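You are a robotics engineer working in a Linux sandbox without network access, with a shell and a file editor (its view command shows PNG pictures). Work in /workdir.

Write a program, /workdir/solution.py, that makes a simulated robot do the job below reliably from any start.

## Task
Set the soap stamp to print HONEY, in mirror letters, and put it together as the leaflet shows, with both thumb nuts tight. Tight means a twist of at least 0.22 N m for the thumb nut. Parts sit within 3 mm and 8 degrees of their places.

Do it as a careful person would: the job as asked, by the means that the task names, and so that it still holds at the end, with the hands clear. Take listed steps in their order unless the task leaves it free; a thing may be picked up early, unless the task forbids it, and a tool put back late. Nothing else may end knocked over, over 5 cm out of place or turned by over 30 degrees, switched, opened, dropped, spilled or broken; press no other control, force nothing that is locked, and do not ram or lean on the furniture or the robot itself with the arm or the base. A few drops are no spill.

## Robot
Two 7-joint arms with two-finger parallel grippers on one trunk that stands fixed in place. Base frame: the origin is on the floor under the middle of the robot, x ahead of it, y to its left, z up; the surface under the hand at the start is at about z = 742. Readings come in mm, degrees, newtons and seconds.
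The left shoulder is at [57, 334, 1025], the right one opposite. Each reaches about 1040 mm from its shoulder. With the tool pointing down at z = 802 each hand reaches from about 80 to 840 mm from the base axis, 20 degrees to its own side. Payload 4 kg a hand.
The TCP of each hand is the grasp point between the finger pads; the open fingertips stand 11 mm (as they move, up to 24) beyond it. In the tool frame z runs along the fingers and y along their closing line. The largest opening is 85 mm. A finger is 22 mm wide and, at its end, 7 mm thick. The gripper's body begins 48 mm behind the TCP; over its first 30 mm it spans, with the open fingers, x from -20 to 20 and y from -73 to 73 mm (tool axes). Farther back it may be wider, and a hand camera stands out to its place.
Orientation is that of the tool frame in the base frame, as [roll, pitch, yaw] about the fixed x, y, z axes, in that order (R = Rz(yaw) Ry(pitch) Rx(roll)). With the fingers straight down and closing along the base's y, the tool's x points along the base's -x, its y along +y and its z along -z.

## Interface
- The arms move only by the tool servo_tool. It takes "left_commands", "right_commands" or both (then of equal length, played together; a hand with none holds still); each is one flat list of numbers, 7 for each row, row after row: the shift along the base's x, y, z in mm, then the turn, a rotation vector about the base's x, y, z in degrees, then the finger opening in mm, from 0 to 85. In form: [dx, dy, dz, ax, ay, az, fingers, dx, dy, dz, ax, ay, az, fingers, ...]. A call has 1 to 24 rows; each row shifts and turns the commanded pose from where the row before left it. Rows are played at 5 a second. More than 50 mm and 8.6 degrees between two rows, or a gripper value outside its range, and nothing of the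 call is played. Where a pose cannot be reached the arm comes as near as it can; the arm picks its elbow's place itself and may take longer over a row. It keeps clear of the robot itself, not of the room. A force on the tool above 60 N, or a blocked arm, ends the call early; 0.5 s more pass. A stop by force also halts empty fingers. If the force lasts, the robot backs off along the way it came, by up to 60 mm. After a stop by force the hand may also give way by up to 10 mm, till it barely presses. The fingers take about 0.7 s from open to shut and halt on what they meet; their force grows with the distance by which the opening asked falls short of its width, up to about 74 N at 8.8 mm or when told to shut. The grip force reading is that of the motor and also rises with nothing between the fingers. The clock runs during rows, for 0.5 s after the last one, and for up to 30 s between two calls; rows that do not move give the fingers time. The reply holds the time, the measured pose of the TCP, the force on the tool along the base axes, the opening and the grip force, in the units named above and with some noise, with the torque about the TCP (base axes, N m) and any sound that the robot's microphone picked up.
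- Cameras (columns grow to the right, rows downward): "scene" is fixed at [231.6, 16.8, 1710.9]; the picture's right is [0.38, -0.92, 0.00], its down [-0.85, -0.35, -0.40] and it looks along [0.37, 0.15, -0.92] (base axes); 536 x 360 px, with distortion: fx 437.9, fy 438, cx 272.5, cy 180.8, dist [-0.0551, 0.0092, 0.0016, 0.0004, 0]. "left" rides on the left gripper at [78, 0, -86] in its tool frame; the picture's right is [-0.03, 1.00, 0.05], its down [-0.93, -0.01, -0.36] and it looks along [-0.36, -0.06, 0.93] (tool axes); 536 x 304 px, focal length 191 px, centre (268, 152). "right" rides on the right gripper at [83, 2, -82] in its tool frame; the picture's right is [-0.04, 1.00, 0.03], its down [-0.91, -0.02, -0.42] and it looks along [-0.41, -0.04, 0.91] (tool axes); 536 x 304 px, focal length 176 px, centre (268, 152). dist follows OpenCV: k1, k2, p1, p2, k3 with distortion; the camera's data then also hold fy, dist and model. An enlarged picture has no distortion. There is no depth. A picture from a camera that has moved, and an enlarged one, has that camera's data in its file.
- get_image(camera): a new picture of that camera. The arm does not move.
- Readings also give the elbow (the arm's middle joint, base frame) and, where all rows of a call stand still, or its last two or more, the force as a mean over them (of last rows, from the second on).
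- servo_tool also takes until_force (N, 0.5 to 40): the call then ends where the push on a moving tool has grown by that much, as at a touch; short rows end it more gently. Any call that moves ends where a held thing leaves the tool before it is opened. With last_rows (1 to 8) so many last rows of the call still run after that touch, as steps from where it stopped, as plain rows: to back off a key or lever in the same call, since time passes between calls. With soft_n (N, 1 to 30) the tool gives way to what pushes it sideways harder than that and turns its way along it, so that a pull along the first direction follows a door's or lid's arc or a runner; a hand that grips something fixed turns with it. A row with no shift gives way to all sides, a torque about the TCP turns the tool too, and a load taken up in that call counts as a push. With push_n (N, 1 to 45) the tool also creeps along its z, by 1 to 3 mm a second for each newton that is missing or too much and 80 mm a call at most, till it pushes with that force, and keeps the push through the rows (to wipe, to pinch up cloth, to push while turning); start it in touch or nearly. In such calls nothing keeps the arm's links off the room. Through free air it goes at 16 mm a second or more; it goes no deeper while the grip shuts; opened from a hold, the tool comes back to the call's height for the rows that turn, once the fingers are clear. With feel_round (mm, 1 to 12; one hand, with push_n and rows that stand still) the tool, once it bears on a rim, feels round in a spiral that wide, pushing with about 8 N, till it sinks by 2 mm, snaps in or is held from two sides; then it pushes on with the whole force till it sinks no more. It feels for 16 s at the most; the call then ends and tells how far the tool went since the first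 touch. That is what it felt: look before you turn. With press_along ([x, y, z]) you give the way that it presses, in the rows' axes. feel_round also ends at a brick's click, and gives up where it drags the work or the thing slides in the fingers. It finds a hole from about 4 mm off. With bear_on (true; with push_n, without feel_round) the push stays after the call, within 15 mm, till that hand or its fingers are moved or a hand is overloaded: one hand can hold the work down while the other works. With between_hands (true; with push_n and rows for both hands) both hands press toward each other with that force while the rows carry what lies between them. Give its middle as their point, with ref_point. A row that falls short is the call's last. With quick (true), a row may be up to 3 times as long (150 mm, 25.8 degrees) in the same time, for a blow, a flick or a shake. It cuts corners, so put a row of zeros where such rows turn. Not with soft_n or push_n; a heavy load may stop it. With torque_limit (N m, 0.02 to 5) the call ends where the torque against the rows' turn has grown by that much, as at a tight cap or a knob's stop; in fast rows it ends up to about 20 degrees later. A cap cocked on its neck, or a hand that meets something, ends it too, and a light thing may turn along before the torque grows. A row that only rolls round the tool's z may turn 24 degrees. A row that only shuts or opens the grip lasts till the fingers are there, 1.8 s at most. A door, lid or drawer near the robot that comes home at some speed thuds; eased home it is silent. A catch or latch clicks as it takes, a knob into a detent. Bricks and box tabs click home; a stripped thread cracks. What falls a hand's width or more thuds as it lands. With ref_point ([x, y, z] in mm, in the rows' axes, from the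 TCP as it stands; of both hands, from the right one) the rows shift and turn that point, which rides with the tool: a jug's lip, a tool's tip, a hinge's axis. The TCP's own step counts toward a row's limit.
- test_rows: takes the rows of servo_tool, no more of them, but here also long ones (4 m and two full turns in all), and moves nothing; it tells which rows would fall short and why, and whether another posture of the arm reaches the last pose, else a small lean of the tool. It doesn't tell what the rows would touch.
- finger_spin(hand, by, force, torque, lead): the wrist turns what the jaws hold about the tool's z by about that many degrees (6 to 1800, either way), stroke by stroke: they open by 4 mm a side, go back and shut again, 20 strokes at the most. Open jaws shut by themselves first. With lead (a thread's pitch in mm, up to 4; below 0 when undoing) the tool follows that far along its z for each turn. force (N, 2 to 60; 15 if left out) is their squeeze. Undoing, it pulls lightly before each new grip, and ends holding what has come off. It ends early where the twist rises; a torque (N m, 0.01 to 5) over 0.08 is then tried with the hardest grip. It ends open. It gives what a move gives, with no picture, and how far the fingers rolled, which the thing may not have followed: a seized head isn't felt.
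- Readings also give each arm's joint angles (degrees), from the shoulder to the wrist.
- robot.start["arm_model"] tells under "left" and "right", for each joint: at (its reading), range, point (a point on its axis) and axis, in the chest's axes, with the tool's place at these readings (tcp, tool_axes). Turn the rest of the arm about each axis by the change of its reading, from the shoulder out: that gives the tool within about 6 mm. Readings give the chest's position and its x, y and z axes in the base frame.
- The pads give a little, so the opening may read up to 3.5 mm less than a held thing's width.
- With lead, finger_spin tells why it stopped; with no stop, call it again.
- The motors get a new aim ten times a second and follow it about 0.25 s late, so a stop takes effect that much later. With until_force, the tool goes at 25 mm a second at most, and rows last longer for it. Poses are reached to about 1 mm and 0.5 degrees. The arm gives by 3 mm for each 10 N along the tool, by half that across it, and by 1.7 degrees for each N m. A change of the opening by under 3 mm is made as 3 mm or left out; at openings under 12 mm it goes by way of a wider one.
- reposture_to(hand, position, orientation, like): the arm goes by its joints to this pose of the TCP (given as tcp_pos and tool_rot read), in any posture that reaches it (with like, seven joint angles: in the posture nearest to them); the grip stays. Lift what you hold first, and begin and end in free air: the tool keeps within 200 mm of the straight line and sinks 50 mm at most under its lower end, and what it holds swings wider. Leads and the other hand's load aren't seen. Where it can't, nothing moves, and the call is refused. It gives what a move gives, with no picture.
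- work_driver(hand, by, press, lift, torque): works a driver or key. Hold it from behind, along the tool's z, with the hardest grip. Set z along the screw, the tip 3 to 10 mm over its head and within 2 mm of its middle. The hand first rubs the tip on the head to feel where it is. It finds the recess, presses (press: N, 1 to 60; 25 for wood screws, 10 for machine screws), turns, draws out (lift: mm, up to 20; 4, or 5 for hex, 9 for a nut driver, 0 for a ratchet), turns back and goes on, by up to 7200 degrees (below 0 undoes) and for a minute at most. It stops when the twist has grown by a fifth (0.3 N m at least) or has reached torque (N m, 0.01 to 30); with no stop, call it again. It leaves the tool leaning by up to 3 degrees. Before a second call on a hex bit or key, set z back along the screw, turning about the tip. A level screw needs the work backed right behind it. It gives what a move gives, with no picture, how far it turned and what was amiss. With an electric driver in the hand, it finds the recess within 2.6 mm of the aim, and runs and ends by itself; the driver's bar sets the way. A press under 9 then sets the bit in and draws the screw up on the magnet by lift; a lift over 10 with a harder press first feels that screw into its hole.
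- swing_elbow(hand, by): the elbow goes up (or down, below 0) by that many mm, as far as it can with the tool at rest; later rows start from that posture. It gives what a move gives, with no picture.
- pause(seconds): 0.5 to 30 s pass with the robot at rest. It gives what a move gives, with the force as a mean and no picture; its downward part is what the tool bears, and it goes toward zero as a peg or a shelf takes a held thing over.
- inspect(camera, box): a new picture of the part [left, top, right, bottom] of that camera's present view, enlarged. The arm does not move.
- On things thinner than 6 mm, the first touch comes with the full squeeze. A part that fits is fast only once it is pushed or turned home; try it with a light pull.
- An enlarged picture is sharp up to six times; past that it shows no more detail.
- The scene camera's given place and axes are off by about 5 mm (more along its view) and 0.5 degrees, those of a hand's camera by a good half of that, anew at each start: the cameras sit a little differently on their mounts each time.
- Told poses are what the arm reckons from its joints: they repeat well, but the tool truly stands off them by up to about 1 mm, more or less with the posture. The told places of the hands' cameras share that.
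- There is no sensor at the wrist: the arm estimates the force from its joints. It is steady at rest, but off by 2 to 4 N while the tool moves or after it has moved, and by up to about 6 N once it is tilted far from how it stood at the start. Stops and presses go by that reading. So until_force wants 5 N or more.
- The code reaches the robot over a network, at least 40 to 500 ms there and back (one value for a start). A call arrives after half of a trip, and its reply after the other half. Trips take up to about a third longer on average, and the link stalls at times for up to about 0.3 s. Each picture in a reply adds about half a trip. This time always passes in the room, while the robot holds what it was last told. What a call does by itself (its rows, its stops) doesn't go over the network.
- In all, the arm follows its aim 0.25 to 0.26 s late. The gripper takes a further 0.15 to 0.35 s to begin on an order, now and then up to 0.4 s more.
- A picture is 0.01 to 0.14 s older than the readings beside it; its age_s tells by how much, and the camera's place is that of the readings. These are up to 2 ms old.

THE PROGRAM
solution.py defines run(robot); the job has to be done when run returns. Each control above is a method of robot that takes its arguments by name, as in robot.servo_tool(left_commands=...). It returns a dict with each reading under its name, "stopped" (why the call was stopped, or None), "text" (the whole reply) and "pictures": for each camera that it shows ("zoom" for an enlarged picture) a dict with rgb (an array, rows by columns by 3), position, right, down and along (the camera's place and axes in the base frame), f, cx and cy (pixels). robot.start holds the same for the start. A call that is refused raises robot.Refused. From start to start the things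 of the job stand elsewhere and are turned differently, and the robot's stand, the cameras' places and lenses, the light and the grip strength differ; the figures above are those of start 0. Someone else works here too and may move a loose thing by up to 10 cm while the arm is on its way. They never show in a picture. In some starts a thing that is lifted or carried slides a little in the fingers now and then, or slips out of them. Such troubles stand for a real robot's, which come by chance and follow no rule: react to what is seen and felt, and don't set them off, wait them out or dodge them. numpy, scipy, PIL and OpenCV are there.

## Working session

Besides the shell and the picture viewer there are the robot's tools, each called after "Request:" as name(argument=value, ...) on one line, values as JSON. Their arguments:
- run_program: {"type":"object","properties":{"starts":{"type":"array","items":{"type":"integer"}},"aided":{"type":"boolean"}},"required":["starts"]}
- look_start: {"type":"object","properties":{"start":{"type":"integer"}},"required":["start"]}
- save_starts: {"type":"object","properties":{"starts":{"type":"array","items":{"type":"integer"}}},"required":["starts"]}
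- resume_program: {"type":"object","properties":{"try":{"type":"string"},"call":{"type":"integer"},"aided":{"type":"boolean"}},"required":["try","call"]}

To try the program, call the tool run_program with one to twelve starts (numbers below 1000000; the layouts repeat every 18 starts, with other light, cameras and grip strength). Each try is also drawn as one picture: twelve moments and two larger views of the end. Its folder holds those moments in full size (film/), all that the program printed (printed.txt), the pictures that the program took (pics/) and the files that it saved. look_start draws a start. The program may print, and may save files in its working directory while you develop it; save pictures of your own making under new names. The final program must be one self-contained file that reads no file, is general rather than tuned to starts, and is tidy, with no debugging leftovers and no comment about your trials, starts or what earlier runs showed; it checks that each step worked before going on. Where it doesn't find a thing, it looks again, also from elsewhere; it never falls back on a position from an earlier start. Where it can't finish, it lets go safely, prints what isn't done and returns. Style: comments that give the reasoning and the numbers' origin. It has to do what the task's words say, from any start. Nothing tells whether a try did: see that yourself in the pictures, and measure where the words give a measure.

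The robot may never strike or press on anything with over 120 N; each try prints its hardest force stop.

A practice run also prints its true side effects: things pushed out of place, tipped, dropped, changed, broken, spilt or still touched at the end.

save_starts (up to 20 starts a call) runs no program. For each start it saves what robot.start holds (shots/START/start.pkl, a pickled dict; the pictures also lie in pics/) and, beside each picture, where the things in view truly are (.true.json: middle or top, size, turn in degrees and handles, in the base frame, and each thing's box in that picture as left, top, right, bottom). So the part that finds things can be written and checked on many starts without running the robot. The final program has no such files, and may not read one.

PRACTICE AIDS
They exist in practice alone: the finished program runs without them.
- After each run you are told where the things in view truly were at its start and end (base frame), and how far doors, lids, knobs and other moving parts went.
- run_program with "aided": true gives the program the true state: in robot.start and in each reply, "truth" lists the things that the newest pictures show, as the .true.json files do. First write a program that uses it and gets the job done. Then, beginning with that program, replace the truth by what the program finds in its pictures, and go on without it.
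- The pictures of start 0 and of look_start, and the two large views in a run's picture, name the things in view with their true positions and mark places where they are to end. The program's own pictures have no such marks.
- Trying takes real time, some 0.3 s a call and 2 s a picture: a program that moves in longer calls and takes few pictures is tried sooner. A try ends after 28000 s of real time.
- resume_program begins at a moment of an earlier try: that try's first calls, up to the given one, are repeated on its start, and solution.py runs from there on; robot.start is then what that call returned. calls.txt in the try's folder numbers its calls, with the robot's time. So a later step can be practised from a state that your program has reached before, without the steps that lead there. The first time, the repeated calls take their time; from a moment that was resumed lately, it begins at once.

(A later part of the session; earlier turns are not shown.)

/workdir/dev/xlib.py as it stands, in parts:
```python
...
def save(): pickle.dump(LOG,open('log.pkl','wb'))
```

Request:
run_program(starts=[100,101,102,103,104,105])

```text
start 100: the program ran to its end; ended at 2363 s after 1599 calls; force stops 0; side effects: none; picture: runs/051_start100/film.png
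truly, at the start (base frame, mm): stamp base middle [670.0, 94.0, 772.0], turned 2.0 degrees; brass letter h block middle [752.0, 234.0, 760.0], turned -50.0 degrees; brass letter o block middle [758.0, 273.0, 760.0], turned -35.0 degrees; brass letter n block middle [768.0, 334.0, 749.0], turned 1.0 degrees; brass letter e block middle [766.0, 174.0, 760.0], turned 108.0 degrees; brass letter y block middle [531.0, 316.0, 753.0], turned 83.0 degrees; window clamp middle [684.0, -171.0, 767.0], turned 89.0 degrees; black spacer middle [525.0, -192.0, 756.0], turned -66.0 degrees; red bar guide middle [593.0, -190.0, 760.0], turned -179.0 degrees; black spacer middle [542.0, -259.0, 756.0], turned 178.0 degrees; red bar guide middle [621.0, -256.0, 760.0], turned -96.0 degrees; thumb nut middle [536.0, -129.0, 758.0], turned -4.0 degrees; thumb nut middle [568.0, -297.0, 758.0], turned -127.0 degrees; fittings board middle [614.0, -206.0, 752.0], turned -78.0 degrees; brass letter l block middle [606.0, 262.0, 768.0], turned 87.0 degrees; brass letter k block middle [608.0, 302.0, 768.0], turned -93.0 degrees
truly, at the end (base frame, mm): stamp base middle [656.0, 108.0, 772.0], turned 17.0 degrees; brass letter h block middle [627.0, 99.0, 773.0], turned 17.0 degrees; brass letter o block middle [642.0, 104.0, 773.0], turned 17.0 degrees; brass letter n block middle [656.0, 108.0, 773.0], turned 17.0 degrees; brass letter e block middle [670.0, 112.0, 773.0], turned -163.0 degrees; brass letter y block middle [684.0, 116.0, 773.0], turned -163.0 degrees; window clamp middle [655.0, 108.0, 782.0], turned 17.0 degrees; black spacer middle [585.0, 86.0, 770.0], turned -33.0 degrees; red bar guide middle [714.0, 126.0, 792.0], turned 17.0 degrees; black spacer middle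 [727.0, 129.0, 770.0], turned -134.0 degrees; red bar guide middle [596.0, 90.0, 792.0], turned -163.0 degrees; thumb nut middle [585.0, 86.0, 802.0], turned -128.0 degrees; thumb nut middle [727.0, 129.0, 802.0], turned -129.0 degrees; brass letter k block middle [608.0, 302.0, 768.0], turned -93.0 degrees; brass letter l block middle [606.0, 262.0, 768.0], turned 87.0 degrees; type board middle [652.0, 279.0, 750.0], turned -93.0 degrees
Looking again: the letter block has slipped out of the fingers.
Looking again: the letter block has slipped out of the fingers.
Looking again: the fingers did not close squarely on the bar guide.
The stamp is set to HONEY and both nuts are tight.

start 101: the program ran to its end; ended at 1855 s after 1062 calls; force stops 0; side effects: none; picture: runs/051_start101/film.png
truly, at the start (base frame, mm): stamp base middle [590.0, 105.0, 772.0], turned 49.0 degrees; brass letter h block middle [676.0, 219.0, 761.0], turned -145.0 degrees; brass letter o block middle [717.0, 233.0, 761.0], turned 95.0 degrees; brass letter n block middle [559.0, 383.0, 768.0], turned 82.0 degrees; brass letter e block middle [542.0, 272.0, 768.0], turned 82.0 degrees; brass letter y block middle [544.0, 220.0, 761.0], turned 108.0 degrees; window clamp middle [644.0, -158.0, 770.0], turned 86.0 degrees; black spacer middle [522.0, -207.0, 758.0], turned -141.0 degrees; red bar guide middle [524.0, -115.0, 762.0], turned -156.0 degrees; black spacer middle [588.0, -45.0, 758.0], turned 82.0 degrees; red bar guide middle [571.0, -199.0, 762.0], turned 159.0 degrees; thumb nut middle [520.0, -67.0, 760.0], turned 57.0 degrees; thumb nut middle [528.0, -255.0, 753.0], turned 133.0 degrees; fittings board middle [586.0, -142.0, 754.0],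 turned -86.0 degrees; brass letter l block middle [548.0, 309.0, 768.0], turned 82.0 degrees; brass letter k block middle [553.0, 346.0, 768.0], turned -98.0 degrees
truly, at the end (base frame, mm): stamp base middle [590.0, 105.0, 772.0], turned 49.0 degrees; brass letter h block middle [572.0, 84.0, 773.0], turned -131.0 degrees; brass letter o block middle [581.0, 94.0, 773.0], turned -131.0 degrees; brass letter n block middle [590.0, 105.0, 773.0], turned -131.0 degrees; brass letter e block middle [599.0, 115.0, 773.0], turned -131.0 degrees; brass letter y block middle [608.0, 126.0, 773.0], turned -131.0 degrees; window clamp middle [590.0, 105.0, 781.0], turned 49.0 degrees; black spacer middle [635.0, 157.0, 770.0], turned -120.0 degrees; red bar guide middle [552.0, 62.0, 791.0], turned -131.0 degrees; black spacer middle [545.0, 52.0, 770.0], turned 86.0 degrees; red bar guide middle [628.0, 149.0, 791.0], turned 49.0 degrees; thumb nut middle [545.0, 53.0, 800.0], turned 84.0 degrees; thumb nut middle [635.0, 157.0, 800.0], turned -65.0 degrees; brass letter k block middle [553.0, 346.0, 768.0], turned -98.0 degrees; brass letter l block middle [548.0, 309.0, 768.0], turned 82.0 degrees; type board middle [592.0, 321.0, 752.0], turned -98.0 degrees
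Looking again: the bar guide is not where it should be.
The stamp is set to HONEY and both nuts are tight.

start 102: the program ran to its end; ended at 1591 s after 890 calls; force stops 0; side effects: none; picture: runs/051_start102/film.png
truly, at the start (base frame, mm): stamp base middle [669.0, 132.0, 771.0], turned -97.0 degrees; brass letter h block middle [749.0, 375.0, 747.0], turned -22.0 degrees; brass letter o block middle [740.0, 272.0, 758.0], turned 121.0 degrees; brass letter n block middle [502.0, 412.0, 747.0], turned 87.0 degrees; brass letter e block middle [683.0, 265.0, 758.0], turned -98.0 degrees; brass letter y block middle [591.0, 174.0, 751.0], turned 5.0 degrees; window clamp middle [753.0, -122.0, 764.0], turned 100.0 degrees; black spacer middle [600.0, -73.0, 754.0], turned 87.0 degrees; red bar guide middle [674.0, -72.0, 758.0], turned 178.0 degrees; black spacer middle [780.0, 23.0, 747.0], turned 113.0 degrees; red bar guide middle [610.0, -146.0, 758.0], turned -169.0 degrees; thumb nut middle [621.0, 2.0, 748.0], turned 81.0 degrees; thumb nut middle [621.0, -218.0, 756.0], turned -8.0 degrees; brass letter l block middle [590.0, 331.0, 767.0], turned 108.0 degrees; brass letter k block middle [577.0, 371.0, 767.0], turned -72.0 degrees; type board middle [628.0, 365.0, 748.0], turned -72.0 degrees
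truly, at the end (base frame, mm): stamp base middle [668.0, 131.0, 771.0], turned -97.0 degrees; brass letter h block middle [664.0, 100.0, 772.0], turned -98.0 degrees; brass letter o block middle [666.0, 115.0, 772.0], turned 83.0 degrees; brass letter n block middle [668.0, 131.0, 772.0], turned 83.0 degrees; brass letter e block middle [670.0, 146.0, 772.0], turned -97.0 degrees; brass letter y block middle [672.0, 162.0, 772.0], turned -97.0 degrees; window clamp middle [668.0, 131.0, 781.0], turned 83.0 degrees; black spacer middle [658.0, 54.0, 769.0], turned 99.0 degrees; red bar guide middle [676.0, 195.0, 792.0], turned 83.0 degrees; red bar guide middle [660.0, 66.0, 792.0], turned -97.0 degrees; thumb nut middle [678.0, 208.0, 803.0], turned 36.0 degrees; thumb nut middle [658.0, 54.0, 803.0], turned -74.0 degrees; brass letter k block middle [577.0, 371.0, 767.0], turned -72.0 degrees; brass letter l block middle [590.0, 331.0, 767.0], turned 108.0 degrees; type board middle [628.0, 365.0, 748.0], turned -72.0 degrees
The stamp is set to HONEY and both nuts are tight.

start 103: the program ran to its end; ended at 1232 s after 847 calls; force stops 0; side effects: none; picture: runs/051_start103/film.png
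truly, at the start (base frame, mm): stamp base middle [633.0, -138.0, 771.0], turned -177.0 degrees; brass letter h block middle [809.0, 41.0, 758.0], turned 100.0 degrees; brass letter o block middle [808.0, 89.0, 758.0], turned -6.0 degrees; brass letter n block middle [631.0, 98.0, 766.0], turned -106.0 degrees; brass letter e block middle [660.0, 10.0, 751.0], turned -27.0 degrees; brass letter y block middle [823.0, 151.0, 758.0], turned 149.0 degrees; window clamp middle [719.0, -331.0, 765.0], turned 103.0 degrees; black spacer middle [553.0, -283.0, 755.0], turned -134.0 degrees; red bar guide middle [647.0, -283.0, 758.0], turned -74.0 degrees; black spacer middle [584.0, -349.0, 755.0], turned -38.0 degrees; red bar guide middle [631.0, -396.0, 758.0], turned -67.0 degrees; thumb nut middle [574.0, -230.0, 756.0], turned 109.0 degrees; thumb nut middle [582.0, -420.0, 756.0], turned -94.0 degrees; fittings board middle [650.0, -326.0, 750.0], turned -89.0 degrees; brass letter l block middle [646.0, 136.0, 766.0], turned 69.0 degrees; brass letter k block middle [660.0, 174.0, 766.0], turned -111.0 degrees
truly, at the end (base frame, mm): stamp base middle [633.0, -138.0, 771.0], turned -177.0 degrees; brass letter h block middle [603.0, -140.0, 771.0], turned -177.0 degrees; brass letter o block middle [618.0, -139.0, 771.0], turned 3.0 degrees; brass letter n block middle [633.0, -138.0, 771.0], turned 3.0 degrees; brass letter e block middle [648.0, -137.0, 771.0], turned -177.0 degrees; brass letter y block middle [664.0, -136.0, 771.0], turned -177.0 degrees; window clamp middle [633.0, -138.0, 780.0], turned -177.0 degrees; black spacer middle [709.0, -134.0, 768.0], turned -130.0 degrees; red bar guide middle [570.0, -141.0, 791.0], turned -176.0 degrees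; black spacer middle [558.0, -142.0, 768.0], turned -16.0 degrees; red bar guide middle [696.0, -134.0, 791.0], turned 3.0 degrees; thumb nut middle [557.0, -142.0, 801.0], turned 59.0 degrees; thumb nut middle [709.0, -134.0, 801.0], turned -155.0 degrees; brass letter k block middle [660.0, 174.0, 766.0], turned -111.0 degrees; brass letter l block middle [646.0, 136.0, 766.0], turned 69.0 degrees; fittings board middle [650.0, -326.0, 750.0], turned -89.0 degrees
The stamp is set to HONEY and both nuts are tight.

start 104: the program ran to its end; ended at 1617 s after 942 calls; force stops 0; side effects: none; picture: runs/051_start104/film.png
truly, at the start (base frame, mm): stamp base middle [602.0, 92.0, 774.0], turned 172.0 degrees; brass letter h block middle [651.0, 145.0, 752.0], turned -117.0 degrees; brass letter o block middle [721.0, 282.0, 762.0], turned 74.0 degrees; brass letter n block middle [547.0, 242.0, 770.0], turned 81.0 degrees; brass letter e block middle [710.0, 337.0, 762.0], turned -159.0 degrees; brass letter y block middle [580.0, 189.0, 762.0], turned 161.0 degrees; window clamp middle [664.0, -189.0, 772.0], turned 85.0 degrees; black spacer middle [534.0, -129.0, 760.0], turned -134.0 degrees; red bar guide middle [592.0, -133.0, 763.0], turned -125.0 degrees; black spacer middle [513.0, -236.0, 760.0], turned -139.0 degrees; red bar guide middle [568.0, -259.0, 763.0], turned -129.0 degrees; thumb nut middle [569.0, -189.0, 761.0], turned -172.0 degrees; thumb nut middle [497.0, -276.0, 761.0], turned 3.0 degrees; brass letter l block middle [553.0, 281.0, 770.0], turned 81.0 degrees; brass letter k block middle [559.0, 320.0, 770.0], turned -99.0 degrees; type board middle [600.0, 294.0, 753.0], turned -99.0 degrees
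truly, at the end (base frame, mm): stamp base middle [603.0, 91.0, 774.0], turned 171.0 degrees; brass letter h block middle [632.0, 86.0, 775.0], turned -9.0 degrees; brass letter o block middle [618.0, 88.0, 775.0], turned -9.0 degrees; brass letter n block middle [603.0, 91.0, 775.0], turned 171.0 degrees; brass letter e block middle [588.0, 93.0, 775.0], turned -9.0 degrees; brass letter y block middle [574.0, 95.0, 775.0], turned -9.0 degrees; window clamp middle [603.0, 91.0, 784.0], turned -9.0 degrees; black spacer middle [675.0, 79.0, 772.0], turned -114.0 degrees; red bar guide middle [663.0, 81.0, 794.0], turned -9.0 degrees; black spacer middle [532.0, 103.0, 772.0], turned -123.0 degrees; red bar guide middle [543.0, 100.0, 794.0], turned 170.0 degrees; thumb nut middle [675.0, 79.0, 804.0], turned -60.0 degrees; thumb nut middle [531.0, 102.0, 804.0], turned 63.0 degrees; brass letter k block middle [559.0, 320.0, 770.0], turned -99.0 degrees; brass letter l block middle [553.0, 281.0, 770.0], turned 81.0 degrees; type board middle [600.0, 294.0, 753.0], turned -99.0 degrees
The stamp is set to HONEY and both nuts are tight.

start 105: the program ran to its end; ended at 1439 s after 869 calls; force stops 0; side effects: none; picture: runs/051_start105/film.png
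truly, at the start (base frame, mm): stamp base middle [541.0, 79.0, 777.0], turned 149.0 degrees; brass letter h block middle [712.0, 317.0, 764.0], turned 148.0 degrees; brass letter o block middle [729.0, 359.0, 754.0], turned -15.0 degrees; brass letter n block middle [567.0, 233.0, 764.0], turned 38.0 degrees; brass letter e block middle [675.0, 217.0, 764.0], turned 104.0 degrees; brass letter y block middle [637.0, 349.0, 772.0], turned 79.0 degrees; window clamp middle [658.0, -112.0, 773.0], turned -78.0 degrees; black spacer middle [713.0, -56.0, 754.0], turned 131.0 degrees; red bar guide middle [561.0, -90.0, 765.0], turned -115.0 degrees; black spacer middle [714.0, -132.0, 754.0], turned -8.0 degrees; red bar guide middle [580.0, -157.0, 765.0], turned -44.0 degrees; thumb nut middle [506.0, -83.0, 763.0], turned -118.0 degrees; thumb nut middle [495.0, -204.0, 763.0], turned -23.0 degrees; fittings board middle [584.0, -132.0, 757.0], turned -80.0 degrees; brass letter l block middle [552.0, 345.0, 772.0], turned 79.0 degrees; brass letter k block middle [559.0, 383.0, 772.0], turned -101.0 degrees
truly, at the end (base frame, mm): stamp base middle [541.0, 80.0, 777.0], turned 149.0 degrees; brass letter h block middle [566.0, 64.0, 777.0], turned 149.0 degrees; brass letter o block middle [553.0, 72.0, 777.0], turned 149.0 degrees; brass letter n block middle [541.0, 79.0, 777.0], turned -31.0 degrees; brass letter e block middle [528.0, 87.0, 777.0], turned -31.0 degrees; brass letter y block middle [516.0, 94.0, 777.0], turned -31.0 degrees; window clamp middle [541.0, 79.0, 786.0], turned 149.0 degrees; red bar guide middle [593.0, 48.0, 796.0], turned -31.0 degrees; black spacer middle [602.0, 43.0, 774.0], turned 23.0 degrees; red bar guide middle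 [490.0, 110.0, 796.0], turned 149.0 degrees; thumb nut middle [479.0, 117.0, 806.0], turned 33.0 degrees; thumb nut middle [602.0, 42.0, 806.0], turned 158.0 degrees; brass letter k block middle [559.0, 383.0, 772.0], turned -101.0 degrees; brass letter l block middle [552.0, 345.0, 772.0], turned 79.0 degrees; type board middle [599.0, 356.0, 755.0], turned -101.0 degrees
The stamp is set to HONEY and both nuts are tight.
```

```bash
cd /workdir && cmp solution.py keep/solution_049.py && echo same && wc -l solution.py && python -m py_compile solution.py && echo compiled && grep -nE "truth|open\(|imwrite|pickle|np\.load|np\.save" solution.py; df -h /workdir | tail -1; ls runs | tail -5
```

```text
same
1767 solution.py
compiled
/dev/vda        252G  7.5G   74G  10% /
051_start101
051_start102
051_start103
051_start104
051_start105
```

Request:
run_program(starts=[106,107,108,109,110,111])

```text
start 106: the program ran to its end; ended at 1709 s after 1043 calls; force stops 0; side effects: none; picture: runs/052_start106/film.png
truly, at the start (base frame, mm): stamp base middle [585.0, 59.0, 771.0], turned -157.0 degrees; brass letter h block middle [723.0, 330.0, 759.0], turned -175.0 degrees; brass letter o block middle [600.0, 161.0, 759.0], turned -160.0 degrees; brass letter n block middle [539.0, 185.0, 759.0], turned -129.0 degrees; brass letter e block middle [705.0, 274.0, 759.0], turned 27.0 degrees; brass letter y block middle [729.0, 206.0, 759.0], turned 20.0 degrees; window clamp middle [713.0, -178.0, 768.0], turned -106.0 degrees; black spacer middle [564.0, -120.0, 756.0], turned 5.0 degrees; red bar guide middle [655.0, -124.0, 760.0], turned 93.0 degrees; black spacer middle [537.0, -180.0, 756.0], turned 36.0 degrees; red bar guide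 middle [627.0, -237.0, 760.0], turned -85.0 degrees; thumb nut middle [643.0, -68.0, 758.0], turned -65.0 degrees; thumb nut middle [750.0, -191.0, 758.0], turned 20.0 degrees; fittings board middle [649.0, -178.0, 752.0], turned -105.0 degrees; brass letter l block middle [551.0, 260.0, 766.0], turned 86.0 degrees; brass letter k block middle [553.0, 298.0, 766.0], turned -94.0 degrees
truly, at the end (base frame, mm): stamp base middle [585.0, 59.0, 771.0], turned -157.0 degrees; brass letter o block middle [572.0, 54.0, 771.0], turned -157.0 degrees; brass letter n block middle [585.0, 59.0, 771.0], turned -157.0 degrees; brass letter e block middle [599.0, 65.0, 771.0], turned -157.0 degrees; brass letter y block middle [612.0, 70.0, 771.0], turned -157.0 degrees; window clamp middle [586.0, 59.0, 779.0], turned -157.0 degrees; black spacer middle [650.0, 86.0, 768.0], turned 11.0 degrees; red bar guide middle [640.0, 82.0, 789.0], turned 23.0 degrees; black spacer middle [520.0, 32.0, 768.0], turned 58.0 degrees; red bar guide middle [531.0, 36.0, 789.0], turned -157.0 degrees; thumb nut middle [650.0, 86.0, 799.0], turned 42.0 degrees; thumb nut middle [521.0, 32.0, 799.0], turned 123.0 degrees; brass letter k block middle [553.0, 298.0, 766.0], turned -94.0 degrees; brass letter l block middle [551.0, 260.0, 766.0], turned 86.0 degrees; type board middle [595.0, 277.0, 750.0], turned -94.0 degrees
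Looking again: the letter block H has slipped out of the fingers.
The stamp is set to HONEY and both nuts are tight.

start 107: the program ran to its end; ended at 1763 s after 1175 calls; force stops 0; side effects: none; picture: runs/052_start107/film.png
truly, at the start (base frame, mm): stamp base middle [719.0, 187.0, 763.0], turned -41.0 degrees; brass letter h block middle [509.0, 356.0, 739.0], turned 2.0 degrees; brass letter o block middle [714.0, 324.0, 750.0], turned -65.0 degrees; brass letter n block middle [646.0, 309.0, 750.0], turned 25.0 degrees; brass letter e block middle [580.0, 481.0, 758.0], turned 97.0 degrees; brass letter y block middle [758.0, 438.0, 750.0], turned -45.0 degrees; window clamp middle [714.0, -19.0, 756.0], turned 92.0 degrees; black spacer middle [788.0, 4.0, 738.0], turned -158.0 degrees; red bar guide middle [642.0, 32.0, 750.0], turned 176.0 degrees; black spacer middle [625.0, -35.0, 746.0], turned -169.0 degrees; red bar guide middle [626.0, -85.0, 750.0], turned 151.0 degrees; thumb nut middle [597.0, 44.0, 748.0], turned 102.0 degrees; thumb nut middle [577.0, -14.0, 748.0], turned 6.0 degrees; brass letter l block middle [591.0, 398.0, 758.0], turned 97.0 degrees; brass letter k block middle [586.0, 439.0, 758.0], turned -83.0 degrees; type board middle [636.0, 425.0, 740.0], turned -82.0 degrees
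truly, at the end (base frame, mm): stamp base middle [682.0, 193.0, 763.0], turned -55.0 degrees; brass letter h block middle [700.0, 167.0, 763.0], turned 125.0 degrees; brass letter o block middle [692.0, 180.0, 763.0], turned -55.0 degrees; brass letter n block middle [683.0, 193.0, 763.0], turned -55.0 degrees; brass letter e block middle [674.0, 205.0, 763.0], turned -55.0 degrees; brass letter y block middle [665.0, 218.0, 763.0], turned -55.0 degrees; window clamp middle [682.0, 193.0, 773.0], turned 125.0 degrees; red bar guide middle [645.0, 246.0, 784.0], turned 125.0 degrees; black spacer middle [727.0, 129.0, 760.0], turned -136.0 degrees; red bar guide middle [719.0, 140.0, 784.0], turned -55.0 degrees; thumb nut middle [638.0, 256.0, 794.0], turned 35.0 degrees; thumb nut middle [727.0, 129.0, 794.0], turned -54.0 degrees; brass letter k block middle [586.0, 439.0, 758.0], turned -83.0 degrees; brass letter l block middle [591.0, 398.0, 758.0], turned 97.0 degrees; type board middle [636.0, 425.0, 740.0], turned -82.0 degrees
Looking again: the letter block has slipped out of the fingers.
The stamp is set to HONEY and both nuts are tight.

start 108: the program ran to its end; ended at 1330 s after 847 calls; force stops 0; side effects: none; picture: runs/052_start108/film.png
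truly, at the start (base frame, mm): stamp base middle [576.0, 135.0, 772.0], turned -91.0 degrees; brass letter h block middle [680.0, 387.0, 768.0], turned 153.0 degrees; brass letter o block middle [626.0, 330.0, 768.0], turned 80.0 degrees; brass letter n block middle [538.0, 326.0, 768.0], turned 80.0 degrees; brass letter e block middle [508.0, 254.0, 759.0], turned 68.0 degrees; brass letter y block middle [553.0, 254.0, 759.0], turned 101.0 degrees; window clamp middle [643.0, -143.0, 767.0], turned 70.0 degrees; black spacer middle [528.0, -71.0, 756.0], turned 174.0 degrees; red bar guide middle [584.0, -65.0, 760.0], turned -80.0 degrees; black spacer middle [635.0, 11.0, 748.0], turned -17.0 degrees; red bar guide middle [556.0, -158.0, 760.0], turned -14.0 degrees; thumb nut middle [572.0, 0.0, 750.0], turned 124.0 degrees; thumb nut middle [457.0, -153.0, 754.0], turned 87.0 degrees; fittings board middle [578.0, -130.0, 752.0], turned -107.0 degrees; brass letter l block middle [545.0, 366.0, 768.0], turned 80.0 degrees; brass letter k block middle [552.0, 406.0, 768.0], turned -100.0 degrees
truly, at the end (base frame, mm): stamp base middle [575.0, 135.0, 772.0], turned -91.0 degrees; brass letter h block middle [575.0, 105.0, 773.0], turned 89.0 degrees; brass letter o block middle [575.0, 120.0, 773.0], turned 89.0 degrees; brass letter n block middle [576.0, 135.0, 773.0], turned 89.0 degrees; brass letter e block middle [576.0, 150.0, 773.0], turned -91.0 degrees; brass letter y block middle [576.0, 165.0, 773.0], turned -91.0 degrees; window clamp middle [575.0, 135.0, 782.0], turned 89.0 degrees; black spacer middle [575.0, 60.0, 770.0], turned 177.0 degrees; red bar guide middle [576.0, 197.0, 792.0], turned 89.0 degrees; black spacer middle [577.0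, 210.0, 770.0], turned -17.0 degrees; red bar guide middle [574.0, 72.0, 792.0], turned -91.0 degrees; thumb nut middle [576.0, 210.0, 802.0], turned -24.0 degrees; thumb nut middle [574.0, 60.0, 802.0], turned 159.0 degrees; brass letter k block middle [552.0, 406.0, 768.0], turned -100.0 degrees; brass letter l block middle [545.0, 366.0, 768.0], turned 80.0 degrees; type board middle [593.0, 378.0, 750.0], turned -100.0 degrees
The stamp is set to HONEY and both nuts are tight.

start 109: the program ran to its end; ended at 1706 s after 1223 calls; force stops 0; side effects: none; picture: runs/052_start109/film.png
truly, at the start (base frame, mm): stamp base middle [670.0, 16.0, 781.0], turned 23.0 degrees; brass letter h block middle [543.0, 199.0, 756.0], turned -75.0 degrees; brass letter o block middle [774.0, 182.0, 760.0], turned -68.0 degrees; brass letter n block middle [640.0, 150.0, 767.0], turned 172.0 degrees; brass letter e block middle [776.0, 255.0, 762.0], turned -57.0 degrees; brass letter y block middle [786.0, 234.0, 767.0], turned 33.0 degrees; window clamp middle [698.0, -242.0, 775.0], turned 69.0 degrees; black spacer middle [662.0, -156.0, 764.0], turned 7.0 degrees; red bar guide middle [624.0, -185.0, 768.0], turned -58.0 degrees; black spacer middle [542.0, -242.0, 764.0], turned 130.0 degrees; red bar guide middle [619.0, -264.0, 768.0], turned -110.0 degrees; thumb nut middle [581.0, -126.0, 765.0], turned -15.0 degrees; thumb nut middle [610.0, -319.0, 765.0], turned 19.0 degrees; brass letter l block middle [618.0, 250.0, 776.0], turned 79.0 degrees; brass letter k block middle [627.0, 292.0, 776.0], turned -101.0 degrees; type board middle [670.0, 262.0, 757.0], turned -101.0 degrees
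truly, at the end (base frame, mm): stamp base middle [646.0, 26.0, 781.0], turned 38.0 degrees; brass letter h block middle [621.0, 6.0, 781.0], turned -142.0 degrees; brass letter o block middle [634.0, 16.0, 781.0], turned 38.0 degrees; brass letter n block middle [646.0, 26.0, 781.0], turned -142.0 degrees; brass letter e block middle [659.0, 36.0, 781.0], turned -142.0 degrees; brass letter y block middle [672.0, 46.0, 781.0], turned -142.0 degrees; window clamp middle [646.0, 26.0, 791.0], turned 38.0 degrees; black spacer middle [708.0, 75.0, 778.0], turned 29.0 degrees; red bar guide middle [698.0, 67.0, 802.0], turned 38.0 degrees; black spacer middle [585.0, -22.0, 778.0], turned 151.0 degrees; red bar guide middle [594.0, -15.0, 802.0], turned -143.0 degrees; thumb nut middle [584.0, -23.0, 813.0], turned -54.0 degrees; thumb nut middle [709.0, 75.0, 813.0], turned 96.0 degrees; brass letter k block middle [627.0, 292.0, 776.0], turned -101.0 degrees; brass letter l block middle [618.0, 250.0, 776.0], turned 79.0 degrees; type board middle [670.0, 262.0, 757.0], turned -101.0 degrees
Looking again: the thumb nut is not where it should be.
The stamp is set to HONEY and both nuts are tight.

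start 110: the program ran to its end; ended at 2114 s after 1810 calls; force stops 0; side effects: none; picture: runs/052_start110/film.png
truly, at the start (base frame, mm): stamp base middle [552.0, 1.0, 760.0], turned 17.0 degrees; brass letter h block middle [660.0, 156.0, 748.0], turned 178.0 degrees; brass letter o block middle [739.0, 260.0, 748.0], turned -67.0 degrees; brass letter n block middle [703.0, 146.0, 748.0], turned -134.0 degrees; brass letter e block middle [586.0, 323.0, 756.0], turned -103.0 degrees; brass letter y block middle [711.0, 217.0, 748.0], turned -111.0 degrees; window clamp middle [668.0, -221.0, 756.0], turned 102.0 degrees; black spacer middle [524.0, -179.0, 746.0], turned -57.0 degrees; red bar guide middle [583.0, -153.0, 749.0], turned 107.0 degrees; black spacer middle [520.0, -225.0, 746.0], turned 32.0 degrees; red bar guide middle [584.0, -277.0, 749.0], turned -133.0 degrees; thumb nut middle [508.0, -126.0, 747.0], turned 100.0 degrees; thumb nut middle [713.0, -207.0, 742.0], turned -137.0 degrees; fittings board middle [601.0, -211.0, 741.0], turned -85.0 degrees; brass letter l block middle [573.0, 249.0, 756.0], turned 80.0 degrees; brass letter k block middle [579.0, 286.0, 756.0], turned -100.0 degrees
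truly, at the end (base frame, mm): stamp base middle [552.0, 1.0, 760.0], turned 16.0 degrees; brass letter h block middle [524.0, -7.0, 760.0], turned -165.0 degrees; brass letter o block middle [538.0, -3.0, 760.0], turned 16.0 degrees; brass letter n block middle [552.0, 1.0, 760.0], turned -164.0 degrees; brass letter e block middle [565.0, 4.0, 760.0], turned -164.0 degrees; brass letter y block middle [579.0, 8.0, 760.0], turned -165.0 degrees; window clamp middle [552.0, 1.0, 769.0], turned 16.0 degrees; black spacer middle [619.0, 20.0, 757.0], turned -56.0 degrees; red bar guide middle [496.0, -15.0, 778.0], turned -164.0 degrees; black spacer middle [485.0, -18.0, 757.0], turned 46.0 degrees; red bar guide middle [607.0, 16.0, 778.0], turned 15.0 degrees; thumb nut middle [619.0, 19.0, 788.0], turned 149.0 degrees; thumb nut middle [485.0, -18.0, 788.0], turned -87.0 degrees; brass letter k block middle [579.0, 286.0, 756.0], turned -100.0 degrees; brass letter l block middle [573.0, 249.0, 756.0], turned 80.0 degrees; type board middle [618.0, 260.0, 739.0], turned -100.0 degrees
Looking again: the letter block Y has slipped out of the fingers.
Looking again: the fingers did not close squarely on the letter block.
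Looking again: the letter block Y has slipped out of the fingers.
Looking again: the thumb nut has slipped out of the fingers.
The stamp is set to HONEY and both nuts are tight.

start 111: the program ran to its end; ended at 1666 s after 865 calls; force stops 0; side effects: none; picture: runs/052_start111/film.png
truly, at the start (base frame, mm): stamp base middle [664.0, -10.0, 767.0], turned -1.0 degrees; brass letter h block middle [768.0, 142.0, 755.0], turned 2.0 degrees; brass letter o block middle [547.0, 268.0, 746.0], turned 15.0 degrees; brass letter n block middle [633.0, 127.0, 755.0], turned -124.0 degrees; brass letter e block middle [614.0, 276.0, 763.0], turned 92.0 degrees; brass letter y block middle [752.0, 228.0, 755.0], turned 64.0 degrees; window clamp middle [733.0, -247.0, 763.0], turned 96.0 degrees; black spacer middle [575.0, -228.0, 753.0], turned 77.0 degrees; red bar guide middle [654.0, -183.0, 756.0], turned -81.0 degrees; black spacer middle [591.0, -293.0, 753.0], turned 7.0 degrees; red bar guide middle [650.0, -283.0, 756.0], turned -94.0 degrees; thumb nut middle [605.0, -175.0, 754.0], turned -130.0 degrees; thumb nut middle [557.0, -335.0, 754.0], turned 128.0 degrees; brass letter l block middle [616.0, 202.0, 763.0], turned 92.0 degrees; fittings board middle [659.0, -254.0, 749.0], turned -94.0 degrees; brass letter k block middle [615.0, 239.0, 763.0], turned -88.0 degrees
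truly, at the end (base frame, mm): stamp base middle [625.0, -27.0, 767.0], turned -17.0 degrees; brass letter h block middle [652.0, -35.0, 768.0], turned -17.0 degrees; brass letter o block middle [639.0, -31.0, 768.0], turned 163.0 degrees; brass letter n block middle [626.0, -27.0, 768.0], turned 163.0 degrees; brass letter e block middle [612.0, -23.0, 768.0], turned -17.0 degrees; brass letter y block middle [599.0, -19.0, 768.0], turned -17.0 degrees; window clamp middle [625.0, -27.0, 776.0], turned -17.0 degrees; black spacer middle [560.0, -7.0, 765.0], turned 80.0 degrees; red bar guide middle [680.0, -44.0, 785.0], turned -17.0 degrees; black spacer middle [691.0, -47.0, 765.0], turned 5.0 degrees; red bar guide middle [570.0, -11.0, 785.0], turned 163.0 degrees; thumb nut middle [691.0, -47.0, 795.0], turned 96.0 degrees; thumb nut middle [560.0, -7.0, 795.0], turned 12.0 degrees; brass letter k block middle [615.0, 239.0, 763.0], turned -88.0 degrees; brass letter l block middle [616.0, 202.0, 763.0], turned 92.0 degrees; type board middle [657.0, 222.0, 747.0], turned -88.0 degrees
The stamp is set to HONEY and both nuts are tight.
```

View /workdir/runs/052_start106/film.png

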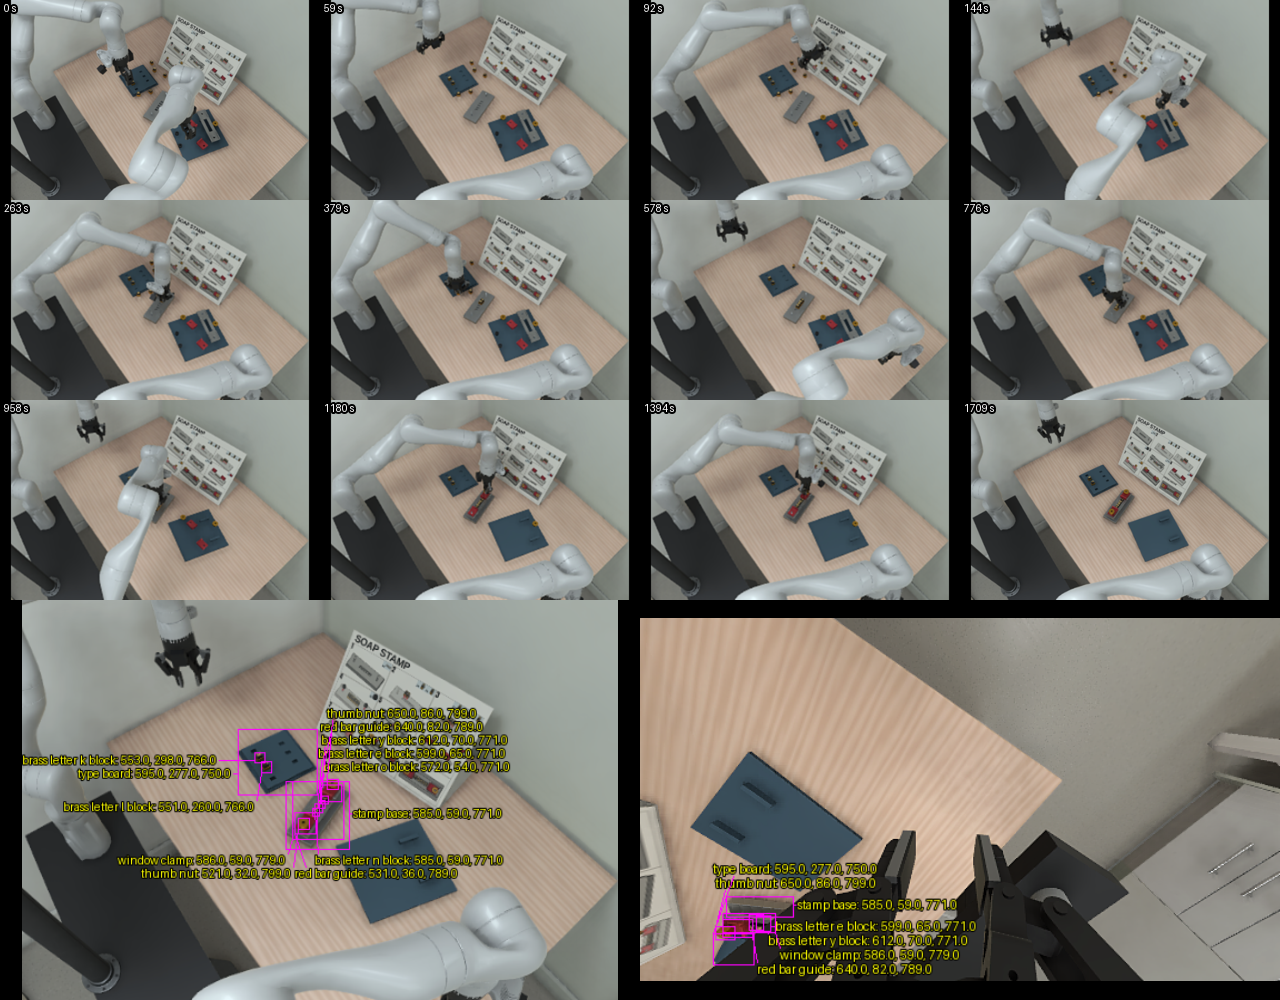

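```bash
cd /workdir && for s in 106 107 108 109 110 111; do echo == $s; ls runs/052_start$s runs/052_start$s/film | tr '\n' ' '; echo; ls runs/052_start$s/pics | grep png | tail -8 | tr '\n' ' '; echo; done
```

```text
== 106
runs/052_start106: calls.txt film film.png pics printed.txt solution.py  runs/052_start106/film: 00_0s.png 01_59s.png 02_92s.png 03_144s.png 04_263s.png 05_379s.png 06_578s.png 07_776s.png 08_958s.png 09_1180s.png 10_1394s.png 11_1709s.png 
979_zoom.png 980_zoom.png 981_zoom.png 984_zoom.png 985_zoom.png 986_zoom.png 987_zoom.png 998_zoom.png 
== 107
runs/052_start107: calls.txt film film.png pics printed.txt solution.py  runs/052_start107/film: 00_0s.png 01_58s.png 02_96s.png 03_152s.png 04_250s.png 05_383s.png 06_527s.png 07_801s.png 08_936s.png 09_1155s.png 10_1350s.png 11_1763s.png 
970_zoom.png 977_zoom.png 978_zoom.png 984_zoom.png 985_zoom.png 994_zoom.png 995_zoom.png 998_zoom.png 
== 108
runs/052_start108: calls.txt film film.png pics printed.txt solution.py  runs/052_start108/film: 00_0s.png 01_44s.png 02_77s.png 03_114s.png 04_206s.png 05_286s.png 06_397s.png 07_546s.png 08_794s.png 09_963s.png 10_1144s.png 11_1330s.png 
867_zoom.png 870_zoom.png 897_zoom.png 898_zoom.png 899_zoom.png 900_zoom.png 901_zoom.png 902_zoom.png 
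== 109
runs/052_start109: calls.txt film film.png pics printed.txt solution.py  runs/052_start109/film: 00_0s.png 01_45s.png 02_89s.png 03_166s.png 04_235s.png 05_376s.png 06_517s.png 07_791s.png 08_923s.png 09_1134s.png 10_1431s.png 11_1706s.png 
951_zoom.png 952_zoom.png 955_zoom.png 956_zoom.png 957_zoom.png 958_zoom.png 971_zoom.png 974_zoom.png 
== 110
runs/052_start110: calls.txt film film.png pics printed.txt solution.py  runs/052_start110/film: 00_0s.png 01_59s.png 02_92s.png 03_184s.png 04_284s.png 05_470s.png 06_647s.png 07_932s.png 08_1090s.png 09_1359s.png 10_1692s.png 11_2114s.png 
971_zoom.png 978_zoom.png 984_zoom.png 985_zoom.png 986_zoom.png 990_zoom.png 991_zoom.png 992_zoom.png 
== 111
runs/052_start111: calls.txt film film.png pics printed.txt solution.py  runs/052_start111/film: 00_0s.png 01_57s.png 02_90s.png 03_142s.png 04_254s.png 05_356s.png 06_551s.png 07_726s.png 08_896s.png 09_1107s.png 10_1308s.png 11_1666s.png 
881_zoom.png 882_zoom.png 885_zoom.png 886_zoom.png 899_zoom.png 902_zoom.png 926_zoom.png 927_zoom.png 
```

```bash
cd /workdir && python - <<'E'
import glob,os,re
from PIL import Image, ImageDraw
rows=[]
for s in range(106,112):
    fs=sorted(glob.glob(f'runs/052_start{s}/pics/*.png'),key=lambda f:int(os.path.basename(f).split('_')[0]))
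    rows.append((s,fs[-5:]))
W,H=380,216
im=Image.new('RGB',(W*5,H*6))
d=ImageDraw.Draw(im)
for r,(s,fs) in enumerate(rows):
    for c,f in enumerate(fs):
        a=Image.open(f).convert('RGB'); a.thumbnail((W,H))
        im.paste(a,(c*W,r*H)); d.text((c*W+3,r*H+3),f'{s} {os.path.basename(f)}',fill=(255,255,0))
im.save('/tmp/last052.png')
E
```

```text
(no output)
```

View /tmp/last052.png

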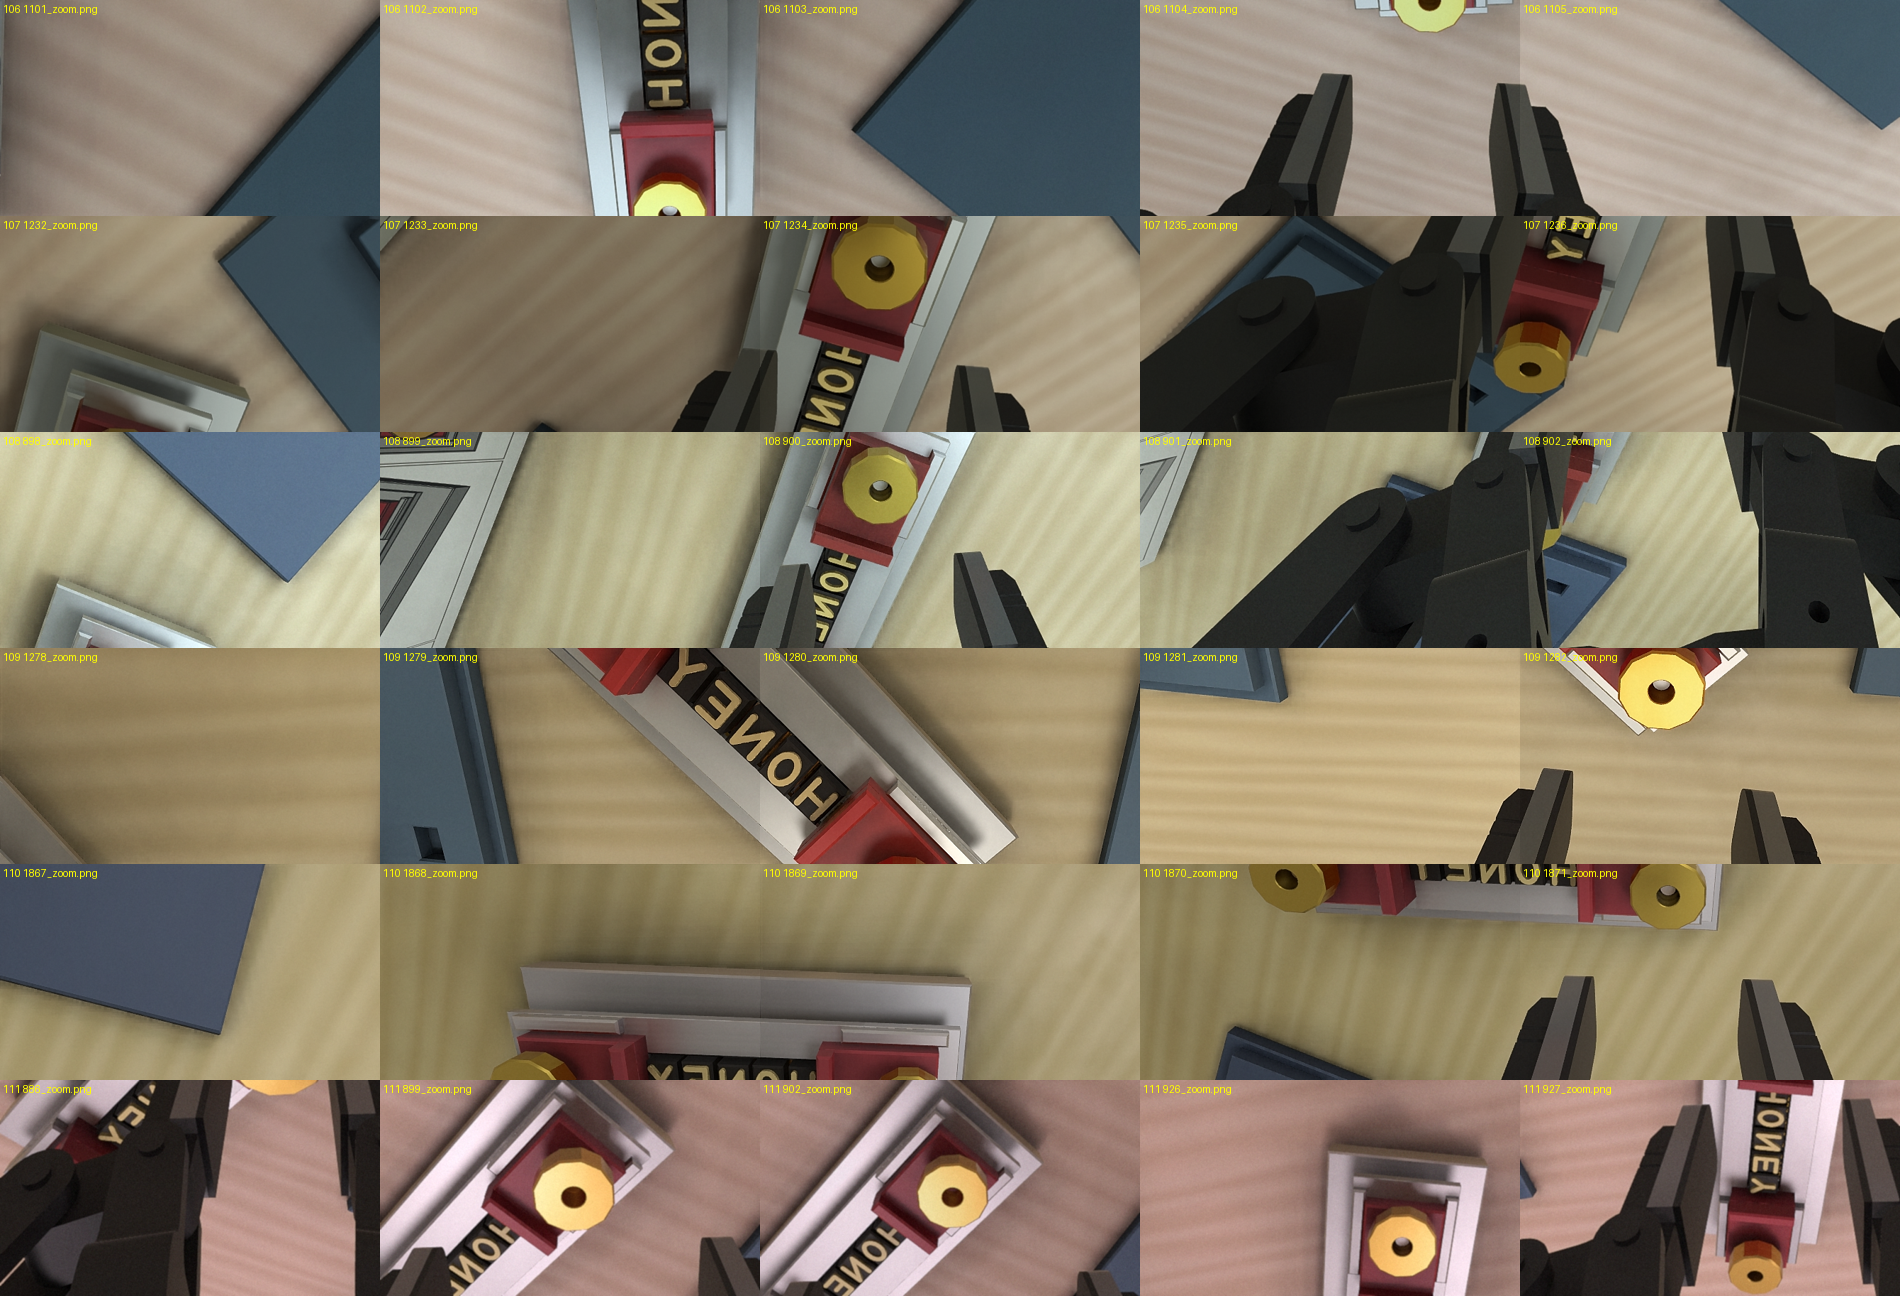

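```bash
cd /workdir && grep -n "def " solution.py | sed -n 1,200p | grep -niE "slide|near|shift|draw|move_|stamp|base" ; grep -n -A48 -E "def (bring|draw|slide|shift)_?[a-z_]*(stamp|base|near)" solution.py | head -120; head -c 600 runs/052_start111/calls.txt
```

```text
1:31:def pose(shift=(0, 0, 0), turn=(0, 0, 0)):
49:420:    def evidence(self, thing, others, shifts, step):
58:535:def follow_slide(part, first, view):
61:568:def likeness(thing, views, others, step, shifts=np.zeros((1, 3))):
62:575:def search(guesses, views, others, step, shifts):
70:658:def draw_charts(views, height, known=()):
72:686:def nearest_views(views, point, count):
121:1223:    def stamp(self, base):
129:1273:    def photograph(self, arm, shift):
130:1284:    def survey(self, shift, seat):
134:1327:    def calibrate(self, base, views, pad_views):
136:1346:    def find_base_again(self, charts, views):
137:1357:    def match_stamp(self, base, views):
138:1366:    def seek_base(self, guesses, views):
139:1372:    def refit(self, base, views):
145:1441:    def on_stamp(self, part):
153:1530:    def sight_base(self, arm, T, lift):
155:1548:    def over_base(self, arms, xs, height, yaws=FLATS):
156:1558:    def reach_for_stamp(self, arm, T, opening):
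157:1564:    def leave_stamp(self, arm, motions):
159:1585:    def draw_base_nearer(self):
160:1587:        def excess(base):
1585:    def draw_base_nearer(self):
1586-        """Nuts are turned with the tool upright. If a stud is too far out for that, the stamp is slid nearer."""
1587-        def excess(base):
1588-            studs = carry(base.placing(), [X * -STUD_X, X * STUD_X])[:, :2]
1589-            return distance.cdist(studs, [arm.shoulder[:2] for arm in self.arms]).min(1).max() - UPRIGHT_REACH
1590-
1591-        def room(step):
1592-            rim = carry(nudged(self.base, step).placing(), BASE.skin[:, 0])
1593-            return min(3, *(thing.gap(rim).min() for thing in self.fixtures + self.loose))
1594-
1595-        if excess(self.base) <= 0:
1596-            return
1597-        steps = grid(around(MAX_DRAG, 4), around(MAX_DRAG, 4), [0], [0], [0], around(MAX_SWIVEL, 5), [0])
1598-        for step in sorted(steps, key=lambda step: max(excess(nudged(self.base, step)), -8) + norm(step) / 10):
1599-            total = step_between(self.origin, nudged(self.base, step).T)
1600-            if (norm(total[:3]) <= MAX_DRAG and norm(total[3:]) <= MAX_SWIVEL
1601-                    and min(room(step), room(step / 2)) >= room(0 * step)):
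1602-                return self.drag(nudged(self.base, step).T) if step.any() else None
1603-
1604-    def turns_along(self, arm, stud):
1605-        """Whether the stamp has turned with the nut, as on a smooth table. If so, it is set back."""
1606-        before = self.base.T
1607-        self.leave_stamp(arm, [pose(stud, -Z * turn) @ pose(-stud) for turn in (0, 12, 24, 36)])
1608-        if angle(before[:3, 0], self.base.T[:3, 0]) < MAX_TURN:
1609-            return False
1610-        self.drag(before)
1611-        return True
1612-
1613-    def holds_on_stud(self, x):
1614-        """Leaning tool poses with the pads' lower corners on the stud at x, or on its nut; and the width there."""
1615-        last = self.mounted[-1]
1616-        width, height = (NUT_WIDTH, STUD_TOP + 2) if last.shape is NUT else (STUD_WIDTH, STUD_TOP - 2.5)
1617-        leans = [turned(Y * side * tilt) @ pose([side * 6, 0, 5 - fingertip(width)])
1618-                 for side in (-1, 1) for tilt in (40, 48, 56)]
1619-        return [self.base.at(fingers_down([x, 0, height], yaw)) @ lean
1620-                for yaw in FLATS + heading(last.T[:, 0]) for lean in leans], width * self.base.size
1621-
1622-    def steady(self, x):
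1623-        """Has a hand hold the stud at x, out of the way of the other at the other stud. Returns that one, if any."""
1624-        (holds, width), options = self.holds_on_stud(x), []
1625-        for helper, arm in (self.arms, self.arms[::-1]):
1626-            spare, _, T = self.over_base([arm], [-x], NUT_GRIP)
1627-            for hold in holds:
1628-                room = min(spare, clearance(hold, width, [Thing(SWEEP, T)])) + 6  # both have that much in hand
1629-                room = min(room, helper.posture(raised(hold, 55), hold)[1],
1630-                           clearance(hold, width + PLAY, self.fixtures + self.loose))
1631-                apart = distance.cdist(arm.line_to(T), helper.line_to(hold)).min()
1632-                if room > 0 and apart > 180:  # an arm is 130 mm thick
1633-                    options.append((room + min(apart, 220) / 10 - hold[2, 2], helper, hold, arm))
1 11.2 s reposture_to
2 12.5 s servo_tool
3 23.0 s reposture_to
4 24.2 s servo_tool
5 25.5 s servo_tool
6 26.8 s pause
7 27.2 s inspect
8 27.7 s inspect
9 28.2 s inspect
10 28.7 s inspect
11 30.7 s servo_tool
12 32.0 s pause
13 32.4 s inspect
14 34.2 s servo_tool
15 35.5 s pause
16 35.9 s inspect
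17 37.9 s servo_tool
18 40.0 s servo_tool
19 41.4 s pause
20 41.7 s inspect
21 42.2 s inspect
22 42.7 s inspect
23 43.2 s inspect
24 45.1 s servo_tool
25 46.4 s pause
26 46.8 s inspect
27 48.8 s servo_tool
28 50.1 s pause
29 50.5 s inspect
30 52.5 s servo_tool
31 57.0 s reposture_to
32 58.3 s pause
33
```

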